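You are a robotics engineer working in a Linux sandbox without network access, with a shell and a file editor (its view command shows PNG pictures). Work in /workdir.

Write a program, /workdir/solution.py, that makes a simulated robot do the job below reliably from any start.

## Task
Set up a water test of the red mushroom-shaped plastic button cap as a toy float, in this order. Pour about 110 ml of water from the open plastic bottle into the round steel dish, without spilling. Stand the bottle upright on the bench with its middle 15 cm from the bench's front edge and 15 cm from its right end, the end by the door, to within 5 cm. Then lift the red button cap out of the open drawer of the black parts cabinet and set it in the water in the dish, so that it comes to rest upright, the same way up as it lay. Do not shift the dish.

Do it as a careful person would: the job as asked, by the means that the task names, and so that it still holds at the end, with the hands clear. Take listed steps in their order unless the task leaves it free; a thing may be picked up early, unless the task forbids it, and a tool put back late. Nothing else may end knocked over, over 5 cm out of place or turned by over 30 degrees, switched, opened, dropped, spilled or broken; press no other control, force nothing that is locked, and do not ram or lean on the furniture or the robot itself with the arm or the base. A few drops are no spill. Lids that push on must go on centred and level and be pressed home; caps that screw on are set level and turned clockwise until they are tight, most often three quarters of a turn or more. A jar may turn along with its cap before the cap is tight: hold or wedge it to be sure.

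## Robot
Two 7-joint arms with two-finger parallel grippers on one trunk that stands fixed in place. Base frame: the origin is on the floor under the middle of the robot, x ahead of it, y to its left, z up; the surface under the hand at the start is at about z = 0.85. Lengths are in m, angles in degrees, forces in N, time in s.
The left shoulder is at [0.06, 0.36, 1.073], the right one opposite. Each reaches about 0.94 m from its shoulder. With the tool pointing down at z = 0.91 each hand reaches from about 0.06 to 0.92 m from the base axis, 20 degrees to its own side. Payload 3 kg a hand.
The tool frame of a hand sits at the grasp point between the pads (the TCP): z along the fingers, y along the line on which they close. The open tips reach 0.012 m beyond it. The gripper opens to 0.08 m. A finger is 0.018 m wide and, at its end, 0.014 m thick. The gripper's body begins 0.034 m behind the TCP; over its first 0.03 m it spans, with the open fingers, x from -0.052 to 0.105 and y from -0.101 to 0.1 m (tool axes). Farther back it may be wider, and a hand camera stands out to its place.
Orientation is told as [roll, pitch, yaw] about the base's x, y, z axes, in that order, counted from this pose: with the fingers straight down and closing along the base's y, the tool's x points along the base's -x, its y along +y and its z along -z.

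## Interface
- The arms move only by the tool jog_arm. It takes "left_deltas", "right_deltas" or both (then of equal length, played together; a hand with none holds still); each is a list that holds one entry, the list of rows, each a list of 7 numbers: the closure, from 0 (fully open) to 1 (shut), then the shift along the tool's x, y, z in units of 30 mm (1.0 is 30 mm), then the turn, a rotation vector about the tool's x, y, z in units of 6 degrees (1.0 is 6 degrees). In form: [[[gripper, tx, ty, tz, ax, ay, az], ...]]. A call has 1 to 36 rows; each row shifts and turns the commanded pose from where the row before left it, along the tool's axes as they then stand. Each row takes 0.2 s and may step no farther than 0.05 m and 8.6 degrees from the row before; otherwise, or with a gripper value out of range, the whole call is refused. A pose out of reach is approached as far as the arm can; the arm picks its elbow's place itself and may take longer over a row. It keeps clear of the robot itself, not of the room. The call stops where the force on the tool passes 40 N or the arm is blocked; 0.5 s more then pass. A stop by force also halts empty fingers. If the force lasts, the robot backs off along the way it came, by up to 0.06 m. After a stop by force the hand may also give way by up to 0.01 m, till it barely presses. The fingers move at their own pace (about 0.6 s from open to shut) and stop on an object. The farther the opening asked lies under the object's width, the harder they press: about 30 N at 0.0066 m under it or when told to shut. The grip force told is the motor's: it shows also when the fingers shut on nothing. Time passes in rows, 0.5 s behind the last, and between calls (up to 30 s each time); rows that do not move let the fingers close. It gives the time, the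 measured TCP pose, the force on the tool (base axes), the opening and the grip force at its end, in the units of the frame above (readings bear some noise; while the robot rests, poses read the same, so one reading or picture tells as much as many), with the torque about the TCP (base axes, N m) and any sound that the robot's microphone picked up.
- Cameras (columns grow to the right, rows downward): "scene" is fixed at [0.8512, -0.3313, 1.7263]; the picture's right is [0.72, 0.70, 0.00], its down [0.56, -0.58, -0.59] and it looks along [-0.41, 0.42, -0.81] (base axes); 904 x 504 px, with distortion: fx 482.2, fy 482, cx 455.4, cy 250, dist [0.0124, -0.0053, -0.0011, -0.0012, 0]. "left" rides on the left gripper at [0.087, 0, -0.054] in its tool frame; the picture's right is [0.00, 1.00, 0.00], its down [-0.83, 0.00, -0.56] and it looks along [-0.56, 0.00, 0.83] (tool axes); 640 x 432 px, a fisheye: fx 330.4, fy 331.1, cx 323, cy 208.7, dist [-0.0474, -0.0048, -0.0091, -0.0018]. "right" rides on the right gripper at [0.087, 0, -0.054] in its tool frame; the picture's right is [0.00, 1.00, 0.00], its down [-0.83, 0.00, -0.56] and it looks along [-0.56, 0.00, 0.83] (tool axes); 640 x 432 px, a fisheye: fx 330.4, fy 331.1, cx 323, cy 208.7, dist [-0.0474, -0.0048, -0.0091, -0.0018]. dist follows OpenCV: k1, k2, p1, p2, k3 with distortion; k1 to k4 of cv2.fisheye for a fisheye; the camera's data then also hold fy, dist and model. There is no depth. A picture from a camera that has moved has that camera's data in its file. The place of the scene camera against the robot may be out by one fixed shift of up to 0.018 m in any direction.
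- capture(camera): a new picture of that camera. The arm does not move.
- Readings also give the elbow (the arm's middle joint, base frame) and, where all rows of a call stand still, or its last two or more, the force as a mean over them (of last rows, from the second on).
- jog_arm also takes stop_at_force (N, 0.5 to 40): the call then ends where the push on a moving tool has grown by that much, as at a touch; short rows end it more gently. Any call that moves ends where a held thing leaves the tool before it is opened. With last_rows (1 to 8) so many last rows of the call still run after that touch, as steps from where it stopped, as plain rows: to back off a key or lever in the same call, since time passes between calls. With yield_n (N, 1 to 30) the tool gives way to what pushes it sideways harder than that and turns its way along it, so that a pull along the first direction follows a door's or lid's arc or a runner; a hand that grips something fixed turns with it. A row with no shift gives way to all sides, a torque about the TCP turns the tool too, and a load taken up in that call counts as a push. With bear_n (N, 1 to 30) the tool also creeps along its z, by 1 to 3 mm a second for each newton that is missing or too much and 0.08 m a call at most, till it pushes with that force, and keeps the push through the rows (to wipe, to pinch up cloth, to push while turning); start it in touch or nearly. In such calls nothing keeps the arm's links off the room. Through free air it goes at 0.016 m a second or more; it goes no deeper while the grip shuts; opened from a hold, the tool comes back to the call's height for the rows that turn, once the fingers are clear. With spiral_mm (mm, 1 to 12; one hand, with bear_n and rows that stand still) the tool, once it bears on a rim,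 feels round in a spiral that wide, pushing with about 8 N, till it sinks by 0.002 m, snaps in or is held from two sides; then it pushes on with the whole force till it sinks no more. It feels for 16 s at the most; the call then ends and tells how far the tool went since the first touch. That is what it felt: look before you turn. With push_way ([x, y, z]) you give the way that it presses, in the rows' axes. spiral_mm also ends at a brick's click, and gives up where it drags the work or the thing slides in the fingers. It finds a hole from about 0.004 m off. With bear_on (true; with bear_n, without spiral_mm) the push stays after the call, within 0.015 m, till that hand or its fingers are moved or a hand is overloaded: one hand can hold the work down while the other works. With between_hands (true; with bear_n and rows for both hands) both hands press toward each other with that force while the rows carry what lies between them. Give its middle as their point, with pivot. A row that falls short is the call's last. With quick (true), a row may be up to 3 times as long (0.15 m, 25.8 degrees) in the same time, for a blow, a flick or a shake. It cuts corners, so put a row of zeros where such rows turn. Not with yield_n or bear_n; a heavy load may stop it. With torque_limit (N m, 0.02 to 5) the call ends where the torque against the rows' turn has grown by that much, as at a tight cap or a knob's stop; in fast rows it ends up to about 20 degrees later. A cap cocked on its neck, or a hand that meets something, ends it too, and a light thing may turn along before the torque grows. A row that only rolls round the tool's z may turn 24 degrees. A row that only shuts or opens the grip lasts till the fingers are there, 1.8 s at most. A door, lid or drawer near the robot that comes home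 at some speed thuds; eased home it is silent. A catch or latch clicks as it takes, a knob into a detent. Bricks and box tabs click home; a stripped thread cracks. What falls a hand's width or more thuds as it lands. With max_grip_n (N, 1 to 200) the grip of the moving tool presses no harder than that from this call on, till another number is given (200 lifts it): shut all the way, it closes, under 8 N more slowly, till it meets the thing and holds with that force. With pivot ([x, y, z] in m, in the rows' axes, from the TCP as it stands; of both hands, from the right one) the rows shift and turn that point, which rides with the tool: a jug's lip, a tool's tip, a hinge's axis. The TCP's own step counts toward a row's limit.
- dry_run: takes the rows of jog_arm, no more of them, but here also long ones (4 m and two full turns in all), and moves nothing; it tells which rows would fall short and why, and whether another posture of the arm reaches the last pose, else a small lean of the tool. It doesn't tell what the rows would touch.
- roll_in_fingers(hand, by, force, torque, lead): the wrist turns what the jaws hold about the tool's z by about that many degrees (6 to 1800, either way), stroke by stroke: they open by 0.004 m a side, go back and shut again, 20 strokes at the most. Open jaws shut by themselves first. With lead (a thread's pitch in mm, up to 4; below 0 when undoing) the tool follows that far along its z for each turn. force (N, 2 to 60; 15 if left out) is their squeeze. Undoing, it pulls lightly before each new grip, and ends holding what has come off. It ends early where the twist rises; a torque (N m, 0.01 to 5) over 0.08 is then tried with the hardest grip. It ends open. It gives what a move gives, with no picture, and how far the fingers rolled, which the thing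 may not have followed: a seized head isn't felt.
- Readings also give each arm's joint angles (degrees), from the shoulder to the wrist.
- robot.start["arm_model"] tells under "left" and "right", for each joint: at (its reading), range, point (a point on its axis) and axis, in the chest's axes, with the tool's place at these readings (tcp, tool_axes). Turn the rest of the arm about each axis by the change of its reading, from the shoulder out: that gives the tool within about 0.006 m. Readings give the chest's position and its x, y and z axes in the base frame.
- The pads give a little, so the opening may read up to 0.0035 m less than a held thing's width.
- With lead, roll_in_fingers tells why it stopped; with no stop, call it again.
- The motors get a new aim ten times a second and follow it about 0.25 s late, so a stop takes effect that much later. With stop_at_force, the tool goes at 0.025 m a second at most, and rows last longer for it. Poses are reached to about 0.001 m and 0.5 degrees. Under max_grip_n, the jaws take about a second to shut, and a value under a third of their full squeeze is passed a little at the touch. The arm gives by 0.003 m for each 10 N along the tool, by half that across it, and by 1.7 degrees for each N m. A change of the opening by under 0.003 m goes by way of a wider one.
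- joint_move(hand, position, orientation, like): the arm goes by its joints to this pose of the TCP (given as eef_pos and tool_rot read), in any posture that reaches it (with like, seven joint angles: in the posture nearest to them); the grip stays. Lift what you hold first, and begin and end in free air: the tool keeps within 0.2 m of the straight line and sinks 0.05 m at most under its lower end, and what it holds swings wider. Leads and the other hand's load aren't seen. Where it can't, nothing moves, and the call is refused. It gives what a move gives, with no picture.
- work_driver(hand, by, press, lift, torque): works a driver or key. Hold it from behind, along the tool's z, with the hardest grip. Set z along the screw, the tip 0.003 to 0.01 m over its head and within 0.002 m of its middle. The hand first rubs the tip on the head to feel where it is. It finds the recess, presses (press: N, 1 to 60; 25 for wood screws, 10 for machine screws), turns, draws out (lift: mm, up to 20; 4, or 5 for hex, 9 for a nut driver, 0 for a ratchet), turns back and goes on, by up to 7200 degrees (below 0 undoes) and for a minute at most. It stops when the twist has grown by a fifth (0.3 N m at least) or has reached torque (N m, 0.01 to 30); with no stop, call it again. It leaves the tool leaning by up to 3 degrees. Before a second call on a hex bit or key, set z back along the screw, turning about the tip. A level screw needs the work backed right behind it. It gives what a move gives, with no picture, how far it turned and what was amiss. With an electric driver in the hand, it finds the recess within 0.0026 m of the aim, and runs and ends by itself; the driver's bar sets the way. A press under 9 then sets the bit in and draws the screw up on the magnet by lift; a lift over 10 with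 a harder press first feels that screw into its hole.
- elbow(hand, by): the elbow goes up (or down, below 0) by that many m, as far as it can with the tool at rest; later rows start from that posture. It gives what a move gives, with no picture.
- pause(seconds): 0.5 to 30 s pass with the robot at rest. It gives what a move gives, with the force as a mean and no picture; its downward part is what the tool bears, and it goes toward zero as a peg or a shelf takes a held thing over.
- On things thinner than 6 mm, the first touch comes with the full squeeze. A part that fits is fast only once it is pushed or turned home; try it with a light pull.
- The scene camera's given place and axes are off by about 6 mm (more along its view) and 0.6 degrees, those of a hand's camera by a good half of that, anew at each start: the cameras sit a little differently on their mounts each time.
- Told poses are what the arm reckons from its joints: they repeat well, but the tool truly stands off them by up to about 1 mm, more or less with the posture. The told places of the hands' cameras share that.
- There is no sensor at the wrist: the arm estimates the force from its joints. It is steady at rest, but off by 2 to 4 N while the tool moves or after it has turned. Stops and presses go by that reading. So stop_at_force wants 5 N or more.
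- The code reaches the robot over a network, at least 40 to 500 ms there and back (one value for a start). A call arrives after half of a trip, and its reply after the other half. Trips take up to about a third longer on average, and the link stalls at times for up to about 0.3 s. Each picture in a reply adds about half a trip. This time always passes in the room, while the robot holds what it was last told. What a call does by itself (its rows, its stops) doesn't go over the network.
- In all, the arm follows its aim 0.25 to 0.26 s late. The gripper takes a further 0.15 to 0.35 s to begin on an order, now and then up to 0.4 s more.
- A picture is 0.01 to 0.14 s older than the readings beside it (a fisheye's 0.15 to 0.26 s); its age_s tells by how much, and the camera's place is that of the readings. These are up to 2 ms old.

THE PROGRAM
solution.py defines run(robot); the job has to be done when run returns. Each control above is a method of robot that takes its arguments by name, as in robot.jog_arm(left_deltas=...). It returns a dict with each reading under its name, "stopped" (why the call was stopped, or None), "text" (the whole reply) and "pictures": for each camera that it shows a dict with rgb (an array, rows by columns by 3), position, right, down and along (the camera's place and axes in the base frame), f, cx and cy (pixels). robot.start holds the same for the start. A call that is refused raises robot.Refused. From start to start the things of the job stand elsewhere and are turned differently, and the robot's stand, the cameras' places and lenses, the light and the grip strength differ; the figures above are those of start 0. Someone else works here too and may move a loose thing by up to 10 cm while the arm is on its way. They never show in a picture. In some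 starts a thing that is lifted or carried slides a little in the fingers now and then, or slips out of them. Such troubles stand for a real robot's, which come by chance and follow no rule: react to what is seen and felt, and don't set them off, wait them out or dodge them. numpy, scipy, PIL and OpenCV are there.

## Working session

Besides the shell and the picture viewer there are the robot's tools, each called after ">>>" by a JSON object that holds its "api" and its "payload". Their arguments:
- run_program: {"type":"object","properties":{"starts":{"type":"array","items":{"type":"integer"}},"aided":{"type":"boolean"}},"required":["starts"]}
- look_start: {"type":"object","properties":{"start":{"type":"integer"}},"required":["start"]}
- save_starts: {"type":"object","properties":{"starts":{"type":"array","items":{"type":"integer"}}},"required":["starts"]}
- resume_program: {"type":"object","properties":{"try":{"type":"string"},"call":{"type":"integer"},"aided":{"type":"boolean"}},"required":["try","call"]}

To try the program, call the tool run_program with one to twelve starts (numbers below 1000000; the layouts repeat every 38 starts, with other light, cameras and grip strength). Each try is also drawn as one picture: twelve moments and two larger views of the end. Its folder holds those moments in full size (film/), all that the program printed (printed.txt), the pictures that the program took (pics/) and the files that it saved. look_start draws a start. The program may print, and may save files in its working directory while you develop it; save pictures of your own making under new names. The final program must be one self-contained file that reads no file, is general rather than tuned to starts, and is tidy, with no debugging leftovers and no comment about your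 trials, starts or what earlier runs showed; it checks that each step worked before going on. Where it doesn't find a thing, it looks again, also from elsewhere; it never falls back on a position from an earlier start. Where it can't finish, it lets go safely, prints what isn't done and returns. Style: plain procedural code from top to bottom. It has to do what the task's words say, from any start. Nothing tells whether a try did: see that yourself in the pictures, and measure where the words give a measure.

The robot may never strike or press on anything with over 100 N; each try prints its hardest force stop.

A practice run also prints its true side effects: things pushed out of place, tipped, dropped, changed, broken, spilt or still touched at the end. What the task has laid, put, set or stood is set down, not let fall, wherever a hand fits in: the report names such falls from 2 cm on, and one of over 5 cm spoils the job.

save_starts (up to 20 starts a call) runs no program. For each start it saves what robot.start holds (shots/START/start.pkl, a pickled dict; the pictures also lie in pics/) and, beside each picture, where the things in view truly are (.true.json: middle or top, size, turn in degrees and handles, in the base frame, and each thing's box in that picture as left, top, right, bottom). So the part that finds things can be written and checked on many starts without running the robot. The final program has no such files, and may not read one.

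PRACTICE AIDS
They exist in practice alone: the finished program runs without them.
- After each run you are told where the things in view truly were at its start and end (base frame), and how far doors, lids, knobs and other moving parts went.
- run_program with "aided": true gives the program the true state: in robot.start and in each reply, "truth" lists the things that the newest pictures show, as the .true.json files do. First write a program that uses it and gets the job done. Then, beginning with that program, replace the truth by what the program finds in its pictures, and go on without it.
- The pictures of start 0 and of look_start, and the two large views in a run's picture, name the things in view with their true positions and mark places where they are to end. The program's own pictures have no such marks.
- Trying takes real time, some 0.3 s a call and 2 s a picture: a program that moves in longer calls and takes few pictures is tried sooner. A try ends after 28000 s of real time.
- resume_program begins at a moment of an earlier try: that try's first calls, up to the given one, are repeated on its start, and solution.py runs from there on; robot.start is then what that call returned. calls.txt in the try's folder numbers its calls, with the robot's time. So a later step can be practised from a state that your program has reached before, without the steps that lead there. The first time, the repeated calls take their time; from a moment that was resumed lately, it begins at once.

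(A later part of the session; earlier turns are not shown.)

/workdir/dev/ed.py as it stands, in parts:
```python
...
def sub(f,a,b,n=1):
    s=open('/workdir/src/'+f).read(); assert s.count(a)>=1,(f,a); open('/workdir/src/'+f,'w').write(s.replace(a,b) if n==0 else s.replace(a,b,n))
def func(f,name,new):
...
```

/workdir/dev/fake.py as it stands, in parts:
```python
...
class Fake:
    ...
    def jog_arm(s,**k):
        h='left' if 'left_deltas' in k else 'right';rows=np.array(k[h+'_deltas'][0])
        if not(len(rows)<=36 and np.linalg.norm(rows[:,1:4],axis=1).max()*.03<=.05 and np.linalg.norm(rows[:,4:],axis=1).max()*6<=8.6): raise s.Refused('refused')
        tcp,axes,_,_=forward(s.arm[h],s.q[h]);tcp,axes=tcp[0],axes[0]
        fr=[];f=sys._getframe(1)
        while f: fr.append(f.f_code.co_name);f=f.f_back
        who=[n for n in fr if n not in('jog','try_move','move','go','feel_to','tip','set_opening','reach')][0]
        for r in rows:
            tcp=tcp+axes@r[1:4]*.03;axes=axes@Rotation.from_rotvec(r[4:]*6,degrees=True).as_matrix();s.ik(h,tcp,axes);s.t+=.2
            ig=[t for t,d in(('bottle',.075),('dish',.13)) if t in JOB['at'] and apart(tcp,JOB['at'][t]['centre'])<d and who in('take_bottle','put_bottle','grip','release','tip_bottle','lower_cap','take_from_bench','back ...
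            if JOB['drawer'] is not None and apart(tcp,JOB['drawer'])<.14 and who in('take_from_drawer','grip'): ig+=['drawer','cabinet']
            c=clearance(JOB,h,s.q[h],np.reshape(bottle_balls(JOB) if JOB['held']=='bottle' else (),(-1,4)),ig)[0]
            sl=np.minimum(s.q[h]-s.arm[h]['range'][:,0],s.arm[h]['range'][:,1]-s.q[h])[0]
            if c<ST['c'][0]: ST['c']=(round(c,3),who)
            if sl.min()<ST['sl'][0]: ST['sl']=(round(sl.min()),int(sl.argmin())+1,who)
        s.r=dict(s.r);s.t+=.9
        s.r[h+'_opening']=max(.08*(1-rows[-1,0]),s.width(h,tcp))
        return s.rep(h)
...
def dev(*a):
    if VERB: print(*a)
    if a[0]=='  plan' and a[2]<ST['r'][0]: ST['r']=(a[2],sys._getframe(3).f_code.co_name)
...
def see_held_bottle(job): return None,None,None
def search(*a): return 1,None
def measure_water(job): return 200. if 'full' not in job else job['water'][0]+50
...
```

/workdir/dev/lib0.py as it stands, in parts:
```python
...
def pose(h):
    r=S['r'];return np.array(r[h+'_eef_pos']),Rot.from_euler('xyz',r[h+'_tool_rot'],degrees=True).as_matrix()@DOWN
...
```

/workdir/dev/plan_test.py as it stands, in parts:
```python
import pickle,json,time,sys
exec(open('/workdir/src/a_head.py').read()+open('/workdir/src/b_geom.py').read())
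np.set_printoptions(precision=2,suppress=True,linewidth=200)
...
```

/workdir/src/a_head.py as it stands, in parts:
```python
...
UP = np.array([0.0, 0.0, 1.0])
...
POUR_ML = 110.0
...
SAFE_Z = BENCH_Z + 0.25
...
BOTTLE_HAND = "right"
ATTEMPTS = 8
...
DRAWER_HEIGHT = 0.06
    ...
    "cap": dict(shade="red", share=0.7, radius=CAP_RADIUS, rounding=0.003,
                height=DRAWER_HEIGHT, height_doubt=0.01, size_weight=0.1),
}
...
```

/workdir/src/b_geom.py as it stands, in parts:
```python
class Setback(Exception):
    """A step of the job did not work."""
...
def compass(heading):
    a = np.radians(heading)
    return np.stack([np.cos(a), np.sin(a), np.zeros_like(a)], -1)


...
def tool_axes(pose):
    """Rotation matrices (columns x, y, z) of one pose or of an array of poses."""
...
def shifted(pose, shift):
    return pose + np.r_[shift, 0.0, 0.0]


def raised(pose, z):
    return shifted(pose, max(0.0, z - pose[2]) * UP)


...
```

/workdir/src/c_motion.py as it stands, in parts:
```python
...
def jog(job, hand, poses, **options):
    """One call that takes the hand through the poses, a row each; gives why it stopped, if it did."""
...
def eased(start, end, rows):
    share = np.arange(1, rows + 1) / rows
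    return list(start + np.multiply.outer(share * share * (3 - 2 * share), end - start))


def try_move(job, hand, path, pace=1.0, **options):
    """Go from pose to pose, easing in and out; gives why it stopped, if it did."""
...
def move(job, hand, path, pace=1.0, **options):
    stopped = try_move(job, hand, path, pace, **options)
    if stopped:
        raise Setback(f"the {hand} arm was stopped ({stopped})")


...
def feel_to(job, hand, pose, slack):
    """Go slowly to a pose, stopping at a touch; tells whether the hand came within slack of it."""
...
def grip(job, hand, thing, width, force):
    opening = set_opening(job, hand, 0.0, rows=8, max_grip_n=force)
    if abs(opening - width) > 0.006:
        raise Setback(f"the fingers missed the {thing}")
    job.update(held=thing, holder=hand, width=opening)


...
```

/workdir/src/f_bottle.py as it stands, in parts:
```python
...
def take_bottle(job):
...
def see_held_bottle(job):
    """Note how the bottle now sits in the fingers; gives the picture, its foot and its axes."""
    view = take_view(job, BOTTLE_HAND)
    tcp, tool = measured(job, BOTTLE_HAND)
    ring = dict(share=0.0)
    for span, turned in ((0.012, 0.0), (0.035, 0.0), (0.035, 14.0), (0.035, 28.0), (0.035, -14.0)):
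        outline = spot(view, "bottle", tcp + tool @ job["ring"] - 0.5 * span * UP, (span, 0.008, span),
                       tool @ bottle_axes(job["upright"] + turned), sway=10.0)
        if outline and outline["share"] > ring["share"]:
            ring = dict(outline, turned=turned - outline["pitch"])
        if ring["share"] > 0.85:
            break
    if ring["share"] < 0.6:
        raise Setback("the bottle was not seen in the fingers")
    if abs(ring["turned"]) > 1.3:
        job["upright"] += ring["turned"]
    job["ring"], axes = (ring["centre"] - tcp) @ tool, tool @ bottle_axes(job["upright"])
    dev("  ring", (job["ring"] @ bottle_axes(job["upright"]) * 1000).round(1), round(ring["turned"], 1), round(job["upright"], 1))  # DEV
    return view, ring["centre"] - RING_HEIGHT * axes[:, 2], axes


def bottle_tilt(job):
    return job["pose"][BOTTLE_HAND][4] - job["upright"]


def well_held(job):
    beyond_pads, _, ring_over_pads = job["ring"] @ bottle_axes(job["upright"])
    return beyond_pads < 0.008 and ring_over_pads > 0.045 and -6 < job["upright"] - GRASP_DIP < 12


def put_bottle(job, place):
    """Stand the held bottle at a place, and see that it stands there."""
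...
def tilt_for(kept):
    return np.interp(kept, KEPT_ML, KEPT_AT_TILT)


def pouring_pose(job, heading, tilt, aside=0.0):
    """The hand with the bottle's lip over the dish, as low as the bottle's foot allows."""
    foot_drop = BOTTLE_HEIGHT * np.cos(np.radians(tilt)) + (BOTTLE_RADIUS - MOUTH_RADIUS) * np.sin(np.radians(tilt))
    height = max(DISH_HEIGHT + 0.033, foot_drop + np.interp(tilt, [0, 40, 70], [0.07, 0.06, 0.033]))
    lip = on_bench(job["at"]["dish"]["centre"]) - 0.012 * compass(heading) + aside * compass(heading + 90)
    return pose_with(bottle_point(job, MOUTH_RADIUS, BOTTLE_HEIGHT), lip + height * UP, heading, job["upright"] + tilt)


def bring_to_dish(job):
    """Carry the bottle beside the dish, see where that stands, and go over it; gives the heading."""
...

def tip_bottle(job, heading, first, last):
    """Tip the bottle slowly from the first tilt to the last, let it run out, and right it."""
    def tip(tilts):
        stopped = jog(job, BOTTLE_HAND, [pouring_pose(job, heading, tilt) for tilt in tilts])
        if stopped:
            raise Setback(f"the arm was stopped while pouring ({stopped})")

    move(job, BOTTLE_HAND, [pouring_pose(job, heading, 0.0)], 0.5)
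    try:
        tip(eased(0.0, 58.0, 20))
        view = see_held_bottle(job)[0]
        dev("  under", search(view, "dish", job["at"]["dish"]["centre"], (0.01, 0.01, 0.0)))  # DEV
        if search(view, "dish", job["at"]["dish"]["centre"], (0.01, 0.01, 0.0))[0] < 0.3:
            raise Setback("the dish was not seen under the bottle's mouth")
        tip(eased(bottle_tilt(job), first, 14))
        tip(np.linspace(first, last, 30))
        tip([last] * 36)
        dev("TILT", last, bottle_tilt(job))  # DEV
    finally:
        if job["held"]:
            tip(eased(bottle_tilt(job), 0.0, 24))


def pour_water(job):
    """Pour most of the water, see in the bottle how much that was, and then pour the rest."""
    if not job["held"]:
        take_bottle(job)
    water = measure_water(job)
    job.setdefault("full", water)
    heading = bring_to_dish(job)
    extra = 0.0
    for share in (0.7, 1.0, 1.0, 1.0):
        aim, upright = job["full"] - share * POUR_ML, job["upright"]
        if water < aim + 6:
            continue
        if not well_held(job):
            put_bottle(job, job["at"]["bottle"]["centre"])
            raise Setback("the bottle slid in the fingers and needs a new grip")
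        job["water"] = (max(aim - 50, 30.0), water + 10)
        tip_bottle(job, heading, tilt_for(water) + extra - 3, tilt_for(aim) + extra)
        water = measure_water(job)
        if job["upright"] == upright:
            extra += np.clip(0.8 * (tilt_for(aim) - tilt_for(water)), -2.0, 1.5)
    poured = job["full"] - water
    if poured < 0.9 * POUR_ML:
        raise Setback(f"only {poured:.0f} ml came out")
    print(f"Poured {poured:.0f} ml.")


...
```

```bash
cd /workdir && cat src/g_cap.py src/h_run.py src/dev.py; cat mk lg wl
```

```text
# ---------------------------------------------------------------- the cap

def ready_hand(job, hand):
    use_hand(job, hand)
    if hand not in job["calibrated"]:
        study_dish(job, hand)


def cap_in_dish(job):
    return apart(job["at"]["cap"]["centre"], job["at"]["dish"]["centre"]) < DISH_RADIUS - 0.012


def take_from_drawer(job, hand):
    """Reach in under the cabinet's front, as steeply as the arm can, and bring the cap out."""
    cap, side = job["at"]["cap"]["centre"], SIDE[hand]
    if "cap_dip" not in job:
        job["drawer"] = cap
    paths, costs = [], []
    for dip, depth in ((50, 0.002), (46, 0.003), (42, 0.005), (38, 0.006)):
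        for turn in (0.0, 5.0, 10.0, 20.0):
            grasp = pose_with([-0.002, 0.0, depth], cap, -side * turn, dip)
            above = shifted(grasp, 0.055 * UP - 0.025 * compass(grasp[3]))
            paths.append([shifted(above, [-0.01, 0.13 * side, 0.01]), above, grasp])
            costs.append((50 - dip) / 10 + turn / 60)
    beside, above, grasp = go(job, hand, paths, ignore={"drawer": [-1], "cabinet": [-1]}, costs=costs, enough=0.4)
    for pose in (beside, above):
        move(job, hand, [pose], 0.6)
        off = look(job, hand, "cap", 0.05, same=0.012)
    if off is None or np.linalg.norm(job["at"]["cap"]["centre"] - cap) > 0.015:
        raise Setback("the cap is not where it lay")
    job["cap_point"], job["cap_dip"] = (cap - grasp[:3]) @ tool_axes(grasp), grasp[4]
    grasp = shifted(grasp, job["at"]["cap"]["centre"] - cap)
    lifted = shifted(grasp, 0.033 * UP - 0.006 * compass(grasp[3]))
    move(job, hand, [lifted], 0.4)
    if not feel_to(job, hand, grasp, 0.004):
        raise Setback("the hand met something on its way to the cap")
    grip(job, hand, "cap", 2 * CAP_RADIUS, 25)
    take_view(job, hand)  # DEV
    move(job, hand, [lifted], 0.2)
    move(job, hand, [shifted(lifted, -0.12 * compass(grasp[3]))], 0.4)


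def turn_cap_over(job, hand):
    """Pass the cap, held by its stem, to the other hand, which takes it crosswise by its head."""
    other, side = OTHER[hand], SIDE[hand]
    offers = [[np.array([x, 0.06, SAFE_Z, side * turn, 0.0])] for x in (0.52, 0.45, 0.6) for turn in (270, -90)]
    offer = go(job, hand, offers, 0.6)[0]
    roll = 90.0 * side * np.sign(joint_angles(job, hand)[6] - job["arm"][hand]["range"][6].mean())
    try:
        if screw(job, hand, roll, 0.0):
            raise Setback("the hand did not turn crosswise")
        set_opening(job, other, 0.06)
        paths = [[pose_with([0.0, 0.0, gap], offer[:3], side * turn, 0.0) for gap in (0.07, 0.021)]
                 for turn in (90, -270)]
        if not feel_to(job, other, go(job, other, paths, enough=0.3)[1], 0.004):
            raise Setback("the other hand did not get round the cap")
        take_view(job, other)  # DEV
        grip(job, other, "cap", 2 * CAP_RADIUS, 25)
        job["closure"][hand] = 0.0
        screw(job, hand, 0.0, 0.0)
    finally:
        if job["holder"] == hand:
            set_opening(job, other, FULL_OPENING)
        screw(job, hand, 0.0, -0.08)
        screw(job, hand, -roll, 0.0)
        job["hand"] = OTHER[job["holder"]]
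        use_hand(job, job["holder"])
    take_view(job, other)  # DEV
    go_home(job, other, -120.0 * side)


def take_from_bench(job, hand):
    """Pick up the fallen cap; a light pinch near its top tells by the width which way up it lies."""
    def reach(height):
        if not feel_to(job, hand, np.r_[job["at"]["cap"]["centre"][:2], BENCH_Z + height, above[3:]], 0.002):
            raise Setback("the hand met something on its way to the cap")

    cap, turns = on_bench(job["at"]["cap"]["centre"]), headings(hand)
    costs = sum(np.abs(compass(turns + 90) @ unit(on_bench(near) - cap)) * (apart(near, cap) < 0.13)
                for near in (job["at"]["dish"]["centre"], job["drawer"]))
    paths = [[np.r_[cap + height * UP, turn, 90.0] for height in (0.1, CAP_RIM_HEIGHT)] for turn in turns]
    above = go(job, hand, paths, ignore={"dish": [-1], "drawer": [-1]}, costs=costs)[0]
    off = look(job, hand, "cap", 0.05, same=0.012)
    if off is None or off > 0.012:
        raise Setback("the cap is not where it lay")
    job["cap_point"], job["cap_dip"] = np.array([0.0, 0.0, 0.003]), 90.0
    set_opening(job, hand, CAP_OPENING + 0.006)
    reach(STEM_GRASP_HEIGHT)
    upside_down = set_opening(job, hand, 0.0, rows=15, max_grip_n=4) < 2 * STEM_RADIUS + 0.004
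    if not upside_down:
        set_opening(job, hand, CAP_OPENING + 0.006, max_grip_n=25)
        reach(CAP_RIM_HEIGHT + 0.004)
    grip(job, hand, "cap", 2 * (STEM_RADIUS if upside_down else CAP_RADIUS), 25)
    move(job, hand, [raised(job["pose"][hand], CARRY_Z)], 0.3)


def take_cap(job):
    hand = "left" if job["at"]["cap"]["centre"][1] > 0 else "right"
    ready_hand(job, hand)
    go_home(job, hand, 0.0)
    set_opening(job, hand, CAP_OPENING)
    find(job, hand, "cap", 0.28, 45.0)
    if in_drawer(job, job["at"]["cap"]["centre"]):
        take_from_drawer(job, hand)
    elif not cap_in_dish(job):
        take_from_bench(job, hand)


def floating_pose(job, heading):
    """The hand with the held cap about as deep in the water as it floats, the fingers clear of the rim."""
    dip = max(job["cap_dip"], min(job["cap_dip"] + 8, 55.0))
    place = on_bench(job["at"]["dish"]["centre"]) + 0.014 * np.cos(np.radians(dip)) * compass(heading)
    return pose_with(job["cap_point"], place + (DISH_FLOOR + POUR_ML / DISH_ML_PER_M + 0.004) * UP, heading, dip)


def lower_cap(job):
    """Carry the cap low over the bench to the dish, and set it in the water."""
    hand = job["holder"]
    ready_hand(job, hand)
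    paths = []
    for turn in headings(hand):
        low = floating_pose(job, turn)
        over = raised(low, CARRY_Z)
        paths.append([shifted(over, -0.05 * compass(turn)), over, low, raised(low, SAFE_Z)])
    heading = go(job, hand, paths, 0.6, ignore={"dish": [-3, -2, -1]}, enough=0.5)[0][3]
    off = look(job, hand, "dish")
    if off is None:
        find(job, hand, "dish", 0.27, 56.0)
    if off is None or off > 0.015:
        raise Setback("the dish is not where it stood")
    low = floating_pose(job, heading)
    move(job, hand, [shifted(low, 0.035 * UP)], 0.3)
    if not feel_to(job, hand, low, 0.008):
        raise Setback("the hand met something on its way into the dish")
    release(job, hand, 2 * CAP_RADIUS + 0.005)
    expect(job, "cap", low[:3])
    move(job, hand, [shifted(low, 0.08 * UP)], 0.15)
    job["robot"].pause(seconds=3)
    if look(job, hand, "cap", 0.04) is None or not cap_in_dish(job):
        raise Setback("the cap was not seen lying level in the dish")


def float_cap(job):
    if not job["held"]:
        take_cap(job)
    if job["held"] and job["width"] < CAP_RADIUS + STEM_RADIUS:
        turn_cap_over(job, job["holder"])
    if job["held"]:
        lower_cap(job)
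    move(job, job["hand"], [raised(job["pose"][job["hand"]], SAFE_Z)])


def put_cap_aside(job):
    """Set the held cap on the bench before the drawer."""
    hand = job["holder"]
    places = [on_bench(job["drawer"]) + [-0.18, aside, 0.02] for aside in (-0.1, 0.0, 0.1)]
    lows = [pose_with(job["cap_point"], place, turn, job["cap_dip"]) for place in places for turn in headings(hand)]
    above, low = go(job, hand, [[raised(low, CARRY_Z), low] for low in lows], 0.6)
    try_move(job, hand, [shifted(low, -0.008 * UP)], 0.1, stop_at_force=6)
    release(job, hand, CAP_OPENING)
    move(job, hand, [above], 0.3)


# ---------------------------------------------------------------- the job

def back_off(job):
    """Draw the working hand out of where it is, into free air."""
    hand = job["hand"]
    here = job["pose"][hand]
    if job["held"]:
        try_move(job, hand, [raised(here, BENCH_Z + 0.15)], 0.3)
    elif here[2] < SAFE_Z - 0.01:
        set_opening(job, hand, FULL_OPENING if here[4] < 30 else CAP_OPENING, rows=5)
        back = shifted(here, -0.055 * tool_axes(here)[:, 2])
        try_move(job, hand, [back, raised(back, SAFE_Z)], 0.4)
    if not job["held"]:
        set_opening(job, hand, FULL_OPENING)


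def let_go(job):
    """Put down whatever is held."""
    if job["held"] == "bottle":
        put_bottle(job, job["at"]["bottle"]["centre"])
    elif job["held"] == "cap":
        put_cap_aside(job)


def attempt(job, step):
    """Try a step until it has worked; tells whether it did."""
    for count in range(ATTEMPTS):
        try:
            if count:
                back_off(job)
            step(job)
            return True
        except (Setback, job["robot"].Refused) as trouble:
            print(f"Setback: {trouble}.")
            dev("SETBACK", trouble)  # DEV
    return False


def run(robot):
    job = dict(robot=robot, reply=robot.start, hand=None, held=None, drawer=None, surveys=0, water=(60.0, 235.0),
               at={}, places=[], calibrated=set(), missed={thing: [] for thing in CIRCLES},
               arm={hand: arm_model(robot.start, hand) for hand in HANDS},
               closure=dict.fromkeys(HANDS, 0.0), mount=dict.fromkeys(HANDS, np.zeros(6)))
    job["pose"] = {hand: measured_pose(job, hand, 180 * SIDE[hand]) for hand in HANDS}
    steps = [(find_things, "finding the things"), (pour_water, "pouring the water"),
             (stand_bottle, "standing the bottle at its place"), (float_cap, "floating the cap")]
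    for done, (step, _) in enumerate(steps):
        if not attempt(job, step):
            attempt(job, let_go)
            attempt(job, back_off)
            print("Not done:", ", ".join(words for _, words in steps[done:]) + ".")
            return
    print("Done.")


np.set_printoptions(precision=4, suppress=True, linewidth=220)
import json as _json, sys as _sys
_LOG = []


def dev(*a):
    _LOG.append(" ".join(str(x) for x in a))
    open("log.txt", "w").write("\n".join(_LOG) + "\n")


def dev_jog(job, hand, poses):
    r = job["reply"]
    known = ("eef_pos", "tool_rot", "force", "torque", "opening", "joint", "elbow", "chest", "clock")
    extra = [l for l in r["text"].split("\n") if not any(k in l.split(":")[0] for k in known)]
    dev("  jog", hand[0], r["clock"], len(poses), job["pose"][hand].round(3), "err", ((job["pose"][hand] - poses[-1]) * [1e3, 1e3, 1e3, 1, 1]).round(1),
        "q", np.round(r[hand + "_joint angles"]).astype(int), "F", r[hand + "_ft_force"], "o", r[hand + "_opening"], r[hand + "_finger_force"], r["stopped"] or "", extra or "")


def dev_pic(job, camera, reply):
    f, names = _sys._getframe(2), []
    while f and f.f_code.co_name != "run":
        names.append(f.f_code.co_name)
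        f = f.f_back
    T = {t["name"]: t for t in reply.get("truth") or []}
    dev("PIC", _json.dumps(dict(camera=camera, tag="<".join(names[:2]), pose=job["pose"].get(camera, np.zeros(5)).round(4).tolist(),
        mount=job["mount"].get(camera, np.zeros(6)).round(5).tolist(), at={k: p["centre"].round(4).tolist() for k, p in job["at"].items()},
        truth={k: T[n]["centre"] + [T[n]["tilt"]] for k, n in dict(bottle="distilled water bottle", dish="parts dish", cap="mushroom button cap").items() if n in T})))
#!/bin/bash
cd /workdir
if [ "$1" = final ]; then cat src/[a-h]_*.py | grep -v '# DEV' > solution.py
else cat src/[a-h]_*.py src/dev.py $1 > solution.py; fi
python3 -c "import ast;ast.parse(open('solution.py').read())" && wc -l solution.py
#!/usr/bin/env python3
import sys,json,re,numpy as np
np.set_printoptions(precision=1,suppress=True)
n=0
for l in open(sys.argv[1]+'/log.txt'):
    if l.startswith('PIC'):
        d=json.loads(l[4:]);n+=1
        e={k[0]:((np.array(d['at'][k])-t[:3]-[0,0,dict(bottle=.062,dish=.0177,cap=.003)[k]])*1000).round().astype(int).tolist()+([t[3]] if t[3] else []) for k,t in d['truth'].items() if k in d['at']}
        l='PIC%d %s %s %s\n'%(n,d['camera'][0],d['tag'],e or '')
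    l=re.sub(r'\[?"[a-z]* joints allow[^]]*\]"\]?','',l);l=re.sub(r'; the commanded pose.*','',l)
    l=re.sub(r'np\.float\d+|array','',l);l=re.sub(r' +',' ',l).replace('[ ','[').replace(', ',',').replace("'",'').replace('stopped in row','@').replace('the force on the tool changed by as much as was asked','FORCE')
    sys.stdout.write(l)
#!/bin/bash
for r in "$@"; do echo -n "$(basename $r): "; ./lg $r | grep -E '^(WATER|TILT|SETBACK| ring)' | sed -E 's/WATER/W/; s/TILT ([0-9.]{4})[0-9]* ([0-9.]{4}).*/T\1(\2)/; s/ ring \[(.*)\] (\S+) \S+/r[\1|\2]/' | tr '\n' ' '; echo; done
```

```bash
cd /workdir && ls runs | tail -14; ./lg runs/015_start45 | grep -n "take_from_drawer" | head -3; ./lg runs/015_start45 | awk '/guess cap/ || p{p=1} p' | grep -n -B22 -A8 -m1 "SETBACK the hand met"
```

```text
012_start14
013_start40
013_start42
013_start68
013_start72
014_start14
015_start38
015_start45
015_start46
015_start48
015_start50
015_start51
015_start53
015_start55
129:PIC21 r look<take_from_drawer {b: [1,0,0],d: [1,-1,0],c: [0,-1,1]}
133:PIC22 r look<take_from_drawer {b: [1,0,0],d: [1,-1,0],c: [0,-1,-3]}
154:PIC24 r look<take_from_drawer {b: [0,-1,0],d: [0,0,0],c: [6,-1,-4]}
98- look bottle [0.4305 -0.2204 0.991 ] off 0.002 mount [-3.9 0.7 2.2 0.3 0. -0.1]
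99- jog r 200.6 18 [0.581 -0.2 1.18 -40. 90.1 ] err [0.7 -0.5 0.5 0.1 0.1] q [45 -4 -27 106 -2 77 -122] F [0.8,0.1,-2.3] o 0.0799 0.0 
100- jog r 202.6 1 [0.58 -0.2 1.179 0.2 90. ] err [-0.1 0.1 -0.6 0.2 0. ] q [23 -4 -5 107 0 77 -163] F [2.5,0.6,-1.8] o 0.0799 0.1 
101- jog r 204.7 3 [0.58 -0.2 1.18 0.1 89.9 ] err [0. 0. 0.3 -0.1 -0.1] q [23 -4 -5 107 0 77 -163] F [2.4,0.5,-2.6] o 0.0587 0.0 
102- plan right 1.0 0 [0.795 -0.025 1.085 -0. 45. ]
103- jog r 208.1 11 [0.795 -0.026 1.084 -0.071 45. ] err [-0.1 -0.7 -0.7 -0.1 -0. ] q [33 31 -10 87 -34 24 -127] F [-0.3,-0.6,-1.4] o 0.0468 0.0 
104-PIC20 r look<find {b: [1,0,0],d: [1,-1,0],c: [-5,4,0]}
105- spot cap 1.0 ((0.96),([0.8728,-0.0294,0.9293]))
106- look cap [0.8769 -0.0299 0.9107] off 0.007 mount [-3.9 0.6 2.2 0.3 0. -0.1]
107- plan right 1.0 0 [0.877 -0.03 0.914 0. 50. ]
108- jog r 211.4 7 [0.842 -0.16 0.979 0.142 49.899] err [-0.3 -0.6 0.7 0.1 -0.1] q [17 39 -4 90 -29 14 -140] F [0.5,0.8,-0.8] o 0.0468 0.0 
109- jog r 212.7 2 [0.842 -0.16 0.979 0.029 50. ] err [0.2 0.2 0.1 0. -0. ] q [16 39 -4 90 -28 14 -140] F [0.6,-0.1,-1.0] o 0.0468 0.0 
110-PIC21 r look<take_from_drawer {b: [1,0,0],d: [1,-1,0],c: [0,-1,1]}
111- spot cap 1.0 ((0.73),([0.8772,-0.0312,0.9083]))
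112- look cap [0.8775 -0.03 0.9069] off 0.0024 mount [-4. 0.4 2.3 0.2 0.1 -0. ]
113- jog r 216.0 9 [0.852 -0.029 0.968 -0.072 50.2 ] err [-0.2 0.5 -0.6 -0.1 0.2] q [26 50 -4 70 -29 26 -133] F [1.1,-2.0,-0.9] o 0.0468 0.1 
114-PIC22 r look<take_from_drawer {b: [1,0,0],d: [1,-1,0],c: [0,-1,-3]}
115- spot cap 1.0 ((0.93),([0.8767,-0.029 ,0.9135]))
116- look cap [0.8773 -0.0298 0.9065] off 0.0015 mount [-3. -0.8 2.6 -0. -0.2 -0.3]
117- jog r 218.4 4 [0.873 -0.031 0.943 -0.072 50.2 ] err [1.2 -0.8 0.4 -0.1 0.2] q [25 57 -3 62 -28 27 -135] F [0.8,-0.3,-1.1] o 0.0468 0.0 
118- jog r 220.7 5 [0.878 -0.03 0.914 -0.065 49.5 ] err [0.1 0. 4.3 -0.1 -0.5] q [25 61 -4 59 -29 25 -133] F [-0.4,-0.5,5.0] o 0.0464 0.0 
119- jog r 222.2 2 [0.878 -0.03 0.914 -0.036 49.9 ] err [0.5 0. 4.3 -0. -0.1] q [25 62 -4 58 -28 26 -134] F [0.0,-0.8,10.5] o 0.0468 0.1 
120:SETBACK the hand met something on its way to the cap
121- jog r 224.0 5 [0.878 -0.03 0.914 -0. 49.8 ] err [0. 0.1 0. 0. -0.1] q [25 62 -4 58 -29 26 -134] F [-0.6,-1.5,11.1] o 0.0464 0.0 
122- jog r 228.9 20 [0.844 -0.029 1.092 -0.047 50.298] err [1. 0.7 -8.5 -0. 0.4] q [26 41 -2 68 -25 37 -140] F [0.0,-0.7,-2.3] o 0.0468 0.1 
123- jog r 230.3 3 [0.844 -0.029 1.092 -0. 50.4 ] err [0.1 0. 0.2 0. 0.1] q [25 41 -1 68 -25 36 -140] F [0.2,-0.2,-1.3] o 0.0796 0.1 
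124- jog r 233.9 14 [0.579 -0.2 1.179 -29.901 90.1 ] err [-1. 0.1 -1.1 0.1 0.1] q [17 -4 0 107 0 77 -133] F [1.4,1.3,-2.1] o 0.0796 0.0 
125- jog r 235.7 1 [0.58 -0.2 1.18 0.1 90. ] err [0.3 -0.1 0.5 0.1 0. ] q [18 -3 0 106 0 77 -163] F [-0.1,0.4,-2.4] o 0.0796 0.0 
126- jog r 239.0 3 [0.58 -0.2 1.18 -0.1 90.1 ] err [0.1 0.2 -0.1 -0.2 0.1] q [18 -3 0 106 0 77 -163] F [0.7,0.5,-2.5] o 0.0468 0.0 
127- plan right 1.0 0 [0.801 -0.03 1.082 -0. 45. ]
128- jog r 242.4 11 [0.8 -0.029 1.082 0.071 45. ] err [-1. 0.8 0.5 0.1 -0. ] q [32 32 -9 86 -34 24 -128] F [-0.5,-1.1,-0.6] o 0.0468 0.2 
```

```bash
cd /workdir && ./wl runs/013* runs/015*; for r in runs/013* runs/015*; do echo $r; ./lg $r | grep -E "^PIC.*(take_from_drawer|find)" | tail -4 | head -4; done
```

```text
013_start40: r[2.2 0.4 60.1|-0.1] W 201.0 0.82 0.25 r[2.6 0.4 59.9|-0.1] T87.2(87.1) r[2. 0.1 61. |0.0] W 123.5 0.86 0.4 r[2.7 -0.1 59.7|-0.0] T90.5(90.5) r[1.9 0.4 60.9|0.0] W 89.0 0.78 0.45 r[2.4 -0.1 60.3|0.7] 
013_start42: r[-0.1 2. 61.4|0.2] W 201.0 0.67 0.27 r[3.3 -0.3 59.8|3.3] T87.2(87.3) r[3.3 -0.4 59.6|-0.6] W 114.5 0.61 0.26 r[3.3 -0.1 59.8|0.1] T90.5(90.8) r[2.3 -0.3 57.5|2.9] r[2.1 -0.3 57.6|-0.0] W 113.0 0.45 0.2 r[2.3 -0. 58.1|1.1] T90.5(90.0) r[2.4 -0.2 54.6|-3.4] r[3.2 -0.2 54.3|-0.1] W 98.0 0.62 0.32 r[2.8 -0.4 54.6|0.8] T90.5(90.6) r[2.9 -0.4 54.3|0.1] W 87.5 0.54 0.24 r[2.6 1.8 47.3|-8.3] 
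013_start68: r[0.4 -0.5 59.8|0.5] W 199.5 0.66 0.23 r[-0.1 -1.1 57.4|1.1] T87.3(87.2) r[-1.4 -1.3 58.5|0.7] W 135.5 0.64 0.31 r[-1. -1.3 58.1|1.0] T91.8(91.7) r[-1.2 -1.3 58.6|0.7] W 84.5 0.68 0.38 r[-1.3 -1.1 58.9|0.4] 
013_start72: r[2.1 -1.5 60.1|0.6] W 201.0 0.73 0.24 r[3.4 -1.4 61.1|0.4] T87.2(87.3) r[3.5 -0.9 60.2|0.8] W 120.5 0.87 0.39 r[3.4 -1. 60.9|0.5] T90.3(90.2) r[4.7 -1.1 59.7|3.9] r[4.5 -1. 60.8|-0.0] W 122.0 0.74 0.37 r[3.9 -0.9 60.6|-0.0] T90.3(90.3) r[4.4 -0.7 54.6|-2.9] r[3.9 -0.7 54.5|-0.1] W 83.0 0.75 0.45 r[4.2 -1.2 42.5|-2.9] 
015_start38: r[1.3 -0.3 46.3|0.0] W 199.5 0.74 0.31 r[0.9 -2.1 45.2|-1.4] T87.0(86.7) r[0.9 -1.9 45.9|-0.6] W 114.5 0.54 0.25 r[0.9 -1.9 45.6|0.2] T90.4(90.4) r[3. -2.1 45.5|5.0] r[3.1 -2.2 45.6|0.2] W 80.0 0.36 0.23 r[3.2 -2.4 45.6|-0.0] W 80.0 0.34 0.21 r[2.8 -2.1 45.5|-0.4] W 81.5 0.34 0.23 r[4.2 -1.4 45.2|0.1] 
015_start45: r[0.8 -0.3 61.1|0.5] W 199.5 0.44 0.24 r[1.2 -0.5 61.5|0.4] W 199.5 0.43 0.24 r[1.7 -0.1 62. |0.7] T87.0(87.0) r[2.2 -0.5 60.8|0.6] W 129.5 0.87 0.4 r[1.7 -0.4 62.1|0.6] T91.0(91.1) r[1.8 -0.4 60.9|0.4] W 89.0 0.87 0.44 r[1.7 -0.4 61.1|0.5] SETBACK the hand met something on its way to the cap SETBACK the hand met something on its way to the cap SETBACK the hand met something on its way to the cap SETBACK the hand met something on its way to the cap SETBACK the hand met something on its way to the cap SETBACK the hand met something on its way to the cap SETBACK the hand met something on its way to the cap SETBACK the hand met something on its way to the cap 
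015_start46: r[1.1 0.4 61.6|-0.4] W 198.0 0.75 0.25 r[3.5 -0.1 60.2|0.2] T87.2(87.3) r[2.3 0. 61.3|0.3] W 119.0 0.85 0.41 r[3.1 -0.6 60.4|0.2] T90.4(90.4) r[2.4 0.1 61.4|0.3] W 86.0 0.81 0.41 r[2.6 -0.3 61.1|0.2] SETBACK the hand met something on its way to the cap SETBACK the hand met something on its way to the cap SETBACK the hand met something on its way to the cap SETBACK the hand met something on its way to the cap SETBACK the hand met something on its way to the cap SETBACK the hand met something on its way to the cap SETBACK the hand met something on its way to the cap SETBACK the hand met something on its way to the cap 
015_start48: r[1.8 1.5 60.9|0.9] W 201.0 0.84 0.23 r[2.5 1.1 60.4|0.5] T86.9(86.9) r[2.3 1.1 60.3|1.1] W 137.0 0.87 0.4 r[2.3 1. 60.2|0.6] T91.3(91.4) r[2. 1.4 60.5|1.1] W 90.5 0.86 0.4 r[1.1 0.2 61. |0.2] 
015_start50: r[3.7 0.2 53.7|0.6] W 202.5 0.55 0.27 r[4.2 -0.5 47.7|0.3] T86.7(86.6) r[1.8 -0.3 50.2|3.3] r[1.5 -0.5 49.6|0.3] W 168.5 0.64 0.33 r[5. -0.6 47.4|2.0] T90.1(90.2) r[2.1 -0.4 49.9|-1.6] r[1.7 -0.3 49.4|-0.2] W 74.0 0.53 0.41 r[3.7 -0.8 45. |1.7] SETBACK the hand met something on its way to the cap SETBACK the hand met something on its way to the cap SETBACK the hand met something on its way to the cap SETBACK the hand met something on its way to the cap SETBACK the hand met something on its way to the cap SETBACK the hand met something on its way to the cap SETBACK the hand met something on its way to the cap SETBACK the hand met something on its way to the cap 
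015_start51: r[1.4 -1.1 60.4|0.5] W 199.5 0.63 0.24 r[0.7 0.6 60.9|0.8] T87.0(86.6) r[1.2 0.7 60.6|0.9] W 131.0 0.7 0.31 r[0.5 0.9 61.1|0.9] T91.1(91.1) r[0.8 0.8 60.5|1.0] W 87.5 0.7 0.38 r[0.7 0.3 60. |1.0] 
015_start53: r[2.3 1.1 59.1|0.3] W 201.0 0.7 0.23 r[2. 0.1 58.3|0.4] T86.9(86.9) r[1.1 0.4 59.5|0.6] W 129.5 0.79 0.4 r[1.6 0.1 58. |0.7] T90.7(90.7) r[2.2 -0.2 58.1|7.5] r[2. -0.1 58.2|-0.4] W 128.0 0.67 0.33 r[2.8 -0.4 57.1|1.0] T90.7(90.9) r[2. -0.3 58. |-0.2] W 92.0 0.5 0.33 r[2.1 -0.4 59. |0.0] SETBACK the hand met something on its way to the cap SETBACK the hand met something on its way to the cap SETBACK the hand met something on its way to the cap SETBACK the hand met something on its way to the cap SETBACK the hand met something on its way to the cap SETBACK the hand met something on its way to the cap SETBACK the hand met something on its way to the cap SETBACK the hand met something on its way to the cap 
015_start55: r[1.2 2.3 61.5|0.4] W 198.0 0.61 0.25 r[1. 0.9 60.2|1.1] T87.2(87.2) r[1.1 1.2 58.8|1.9] r[0.8 1.1 58.5|0.2] W 126.5 0.47 0.27 r[2.6 0.9 57.5|1.4] T90.6(90.7) r[2.2 1. 58.7|-1.2] W 81.5 0.72 0.41 r[3. 0.7 53.3|-0.3] SETBACK the hand met something on its way to the cap SETBACK the hand met something on its way to the cap 
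runs/013_start40
PIC22 l look<find {b: [1,-1,0],d: [2,0,0],c: [-1,-9,0]}
PIC23 l look<take_from_drawer {b: [1,-1,0],d: [2,0,0],c: [0,0,1]}
PIC24 l look<take_from_drawer {b: [1,-1,0],d: [2,0,0],c: [0,0,1]}
PIC25 l take_from_drawer<take_cap {b: [1,-1,0],d: [2,0,0],c: [0,0,1]}
runs/013_start42
PIC28 l look<find {b: [2,0,0],d: [1,0,-1],c: [-9,-6,0]}
PIC29 l look<take_from_drawer {b: [2,0,0],d: [1,0,-1],c: [1,-2,1]}
PIC30 l look<take_from_drawer {b: [2,0,0],d: [1,0,-1],c: [1,-2,-2]}
PIC31 l take_from_drawer<take_cap {b: [2,0,0],d: [1,0,-1],c: [1,1,-1]}
runs/013_start68
PIC19 r look<find {b: [-3,-1,0],d: [0,1,-1],c: [-9,0,0]}
PIC20 r look<take_from_drawer {b: [-3,-1,0],d: [0,1,-1],c: [-1,-1,1]}
PIC21 r look<take_from_drawer {b: [-2,0,0],d: [0,0,-1],c: [-2,-1,-1]}
PIC22 r take_from_drawer<take_cap {b: [-2,-1,0],d: [0,0,-1],c: [-2,-1,-2]}
runs/013_start72
PIC23 r look<find {b: [0,0,0],d: [-1,1,0],c: [-2,4,0]}
PIC24 r look<take_from_drawer {b: [0,0,0],d: [-1,1,0],c: [-2,1,0]}
PIC25 r look<take_from_drawer {b: [-1,0,0],d: [-1,1,0],c: [-1,0,-3]}
PIC26 r take_from_drawer<take_cap {b: [-1,0,0],d: [-1,1,0],c: [-3,0,-3,1]}
runs/015_start38
PIC25 l look<find {b: [1,-2,0],d: [1,0,0],c: [-2,-3,0]}
PIC26 l look<take_from_drawer {b: [1,-2,0],d: [1,0,0],c: [0,0,1]}
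PIC27 l look<take_from_drawer {b: [1,-2,0],d: [1,0,0],c: [0,0,0]}
PIC28 l take_from_drawer<take_cap {b: [1,-2,0],d: [1,0,0],c: [0,1,-1]}
runs/015_start45
PIC40 r look<take_from_drawer {b: [1,-1,0],d: [1,-1,-1],c: [5,0,-5]}
PIC41 r look<find {b: [1,-1,0],d: [1,-1,-1],c: [5,-1,-5]}
PIC42 r look<take_from_drawer {b: [1,-1,0],d: [1,-1,-1],c: [5,-1,-5]}
PIC43 r look<take_from_drawer {b: [1,-1,0],d: [1,-1,-1],c: [5,-1,-5]}
runs/015_start46
PIC39 r look<take_from_drawer {b: [0,0,0],d: [1,1,-1],c: [9,-1,-6]}
PIC40 r look<find {b: [0,1,0],d: [1,1,-1],c: [8,-1,-6]}
PIC41 r look<take_from_drawer {b: [0,1,0],d: [1,1,-1],c: [8,-1,-6]}
PIC42 r look<take_from_drawer {b: [0,0,0],d: [1,1,-1],c: [8,-1,-6]}
runs/015_start48
PIC19 r look<find {b: [2,2,0],d: [1,1,-1],c: [-3,1,0]}
PIC20 r look<take_from_drawer {b: [2,2,0],d: [1,1,-1],c: [0,0,1]}
PIC21 r look<take_from_drawer {b: [2,2,0],d: [1,1,-1],c: [1,0,-3]}
PIC22 r take_from_drawer<take_cap {b: [1,2,0],d: [1,1,-1],c: [1,-1,-3]}
runs/015_start50
PIC41 r look<take_from_drawer {b: [1,-1,0],d: [2,1,-1],c: [7,1,-7]}
PIC42 r look<find {b: [1,-1,0],d: [2,0,-1],c: [7,1,-8]}
PIC43 r look<take_from_drawer {b: [1,-1,0],d: [2,0,-1],c: [7,1,-7]}
PIC44 r look<take_from_drawer {b: [1,-1,0],d: [2,1,-1],c: [7,1,-7]}
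runs/015_start51
PIC19 r look<find {b: [-1,-1,0],d: [-1,0,0],c: [-6,-1,0]}
PIC20 r look<take_from_drawer {b: [-1,-1,0],d: [-1,0,0],c: [-2,-1,1]}
PIC21 r look<take_from_drawer {b: [-1,-1,0],d: [-1,0,0],c: [-1,-1,-4]}
PIC22 r take_from_drawer<take_cap {b: [-1,-1,0],d: [-1,-1,0],c: [-1,0,-4,1]}
runs/015_start53
PIC42 r look<take_from_drawer {b: [0,-1,0],d: [1,0,-1],c: [4,2,-7]}
PIC43 r look<find {b: [0,-1,0],d: [1,0,-1],c: [4,2,-7]}
PIC44 r look<take_from_drawer {b: [0,-1,0],d: [1,0,-1],c: [4,2,-7]}
PIC45 r look<take_from_drawer {b: [0,-1,0],d: [1,0,-1],c: [4,2,-7]}
runs/015_start55
PIC26 r look<find {b: [0,-1,0],d: [0,-1,-1],c: [9,-1,-5]}
PIC27 r look<take_from_drawer {b: [0,-1,0],d: [0,-1,0],c: [8,-2,-4]}
PIC28 r look<take_from_drawer {b: [0,-1,0],d: [0,0,-1],c: [8,-2,-4]}
PIC29 r take_from_drawer<take_cap {b: [0,-1,0],d: [0,-1,-1],c: [7,0,-6,3]}
```

```bash
cd /workdir && cat dev/ed.py && cat > tmp/e1.py <<'EOF'
import sys; sys.path.insert(0,'dev')
from ed import *
sub('src/a_head.py','height=DRAWER_HEIGHT, height_doubt=0.01, size_weight=0.1','height=DRAWER_HEIGHT, height_doubt=0.002, size_weight=0.1')
sub('src/g_cap.py','''    if not feel_to(job, hand, grasp, 0.004):
        raise Setback("the hand met something on its way to the cap")
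    grip(''','''    if not feel_to(job, hand, grasp, 0.009):
        raise Setback("the hand met something on its way to the cap")
    move(job, hand, [raised(grasp, job["pose"][hand][2] + 0.001)])
    grip(''')
sub('src/h_run.py','''        back = shifted(here, -0.055 * tool_axes(here)[:, 2])
        try_move(job, hand, [back, raised(back, SAFE_Z)], 0.4)
''','''        free = here if here[4] < 30 else out_of_drawer(here)
        back = shifted(free, -0.055 * tool_axes(here)[:, 2])
        try_move(job, hand, [free, back, raised(back, SAFE_Z)], 0.4)
''')
sub('src/g_cap.py','''def take_from_drawer(job, hand):''','''def out_of_drawer(pose):
    return shifted(pose, 0.033 * UP - 0.006 * compass(pose[3]))


def take_from_drawer(job, hand):''')
sub('src/g_cap.py','''    lifted = shifted(grasp, 0.033 * UP - 0.006 * compass(grasp[3]))
''','''    lifted = out_of_drawer(shifted(grasp, 0.002 * UP))
''')
sub('src/f_bottle.py','''    if abs(ring["turned"]) > 1.3:
        job["upright"] += ring["turned"]
''','''    job["upright"] += ring["turned"]
''')
func('src/f_bottle.py','tip_bottle','''def tip_bottle(job, heading, first, last):
    """Tip the bottle slowly from the first tilt to the last, let it run out, and right it; gives the greatest dip.

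    How a tipped bottle sits in the fingers shows less exactly; in doubt it is tipped too little.
    """
    def tip(tilts):
        stopped = jog(job, BOTTLE_HAND, [pouring_pose(job, heading, tilt) for tilt in tilts])
        if stopped:
            raise Setback(f"the arm was stopped while pouring ({stopped})")

    move(job, BOTTLE_HAND, [pouring_pose(job, heading, 0.0)], 0.5)
    upright = job["upright"]
    try:
        tip(eased(0.0, 58.0, 20))
        view = see_held_bottle(job)[0]
        job["upright"] -= np.clip(job["upright"] - upright, -0.5, 2.0)
        dev("  under", search(view, "dish", job["at"]["dish"]["centre"], (0.01, 0.01, 0.0)))  # DEV
        if search(view, "dish", job["at"]["dish"]["centre"], (0.01, 0.01, 0.0))[0] < 0.3:
            raise Setback("the dish was not seen under the bottle's mouth")
        tip(eased(bottle_tilt(job), first, 14))
        tip(np.linspace(first, last, 30))
        tip([last] * 36)
        dev("TILT", last, bottle_tilt(job))  # DEV
        return job["pose"][BOTTLE_HAND][4]
    finally:
        if job["held"]:
            tip(eased(bottle_tilt(job), 0.0, 24))
''')
func('src/f_bottle.py','pour_water','''def pour_water(job):
    """Pour most of what is lacking, see in the bottle how much that was, and so on."""
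    if not job["held"]:
        take_bottle(job)
    water = measure_water(job)
    to_keep = job.setdefault("full", water) - POUR_ML
    heading = bring_to_dish(job)
    extra = 0.0
    for _ in range(ATTEMPTS):
        lacking = water - to_keep
        if lacking < 6:
            print(f"Poured {job['full'] - water:.0f} ml.")
            return
        if not well_held(job):
            put_bottle(job, job["at"]["bottle"]["centre"])
            raise Setback("the bottle slid in the fingers and needs a new grip")
        aim, upright = to_keep + (0.3 * lacking if lacking > 50 else 0.0), job["upright"]
        job["water"] = (max(aim - 50, 30.0), water + 10)
        dip = tip_bottle(job, heading, tilt_for(water) + extra - 3, tilt_for(aim) + extra)
        water = measure_water(job)
        if abs(job["upright"] - upright) < 1.2:
            extra += np.clip(0.8 * (dip - job["upright"] - extra - tilt_for(water)), -2.0, 1.5)
    raise Setback(f"only {job['full'] - water:.0f} ml came out")
''')
EOF
python3 tmp/e1.py && ./mk && cat dev/fake.py
```

```text
import re
def sub(f,a,b,n=1):
    s=open('/workdir/src/'+f).read(); assert s.count(a)>=1,(f,a); open('/workdir/src/'+f,'w').write(s.replace(a,b) if n==0 else s.replace(a,b,n))
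def func(f,name,new):
    s=open('/workdir/src/'+f).read(); m=re.search(r'^def '+name+r'\(.*?(?=^\n\n|\Z)',s,re.S|re.M); assert m,name
    open('/workdir/src/'+f,'w').write(s[:m.start()]+new.strip('\n')+'\n'+s[m.end():])Traceback (most recent call last):
  File "/workdir/tmp/e1.py", line 3, in <module>
    sub('src/a_head.py','height=DRAWER_HEIGHT, height_doubt=0.01, size_weight=0.1','height=DRAWER_HEIGHT, height_doubt=0.002, size_weight=0.1')
    ~~~^^^^^^^^^^^^^^^^^^^^^^^^^^^^^^^^^^^^^^^^^^^^^^^^^^^^^^^^^^^^^^^^^^^^^^^^^^^^^^^^^^^^^^^^^^^^^^^^^^^^^^^^^^^^^^^^^^^^^^^^^^^^^^^^^^^^^^^^
  File "/workdir/dev/ed.py", line 3, in sub
    s=open('/workdir/src/'+f).read(); assert s.count(a)>=1,(f,a); open('/workdir/src/'+f,'w').write(s.replace(a,b) if n==0 else s.replace(a,b,n))
      ~~~~^^^^^^^^^^^^^^^^^^^
FileNotFoundError: [Errno 2] No such file or directory: '/workdir/src/src/a_head.py'
```

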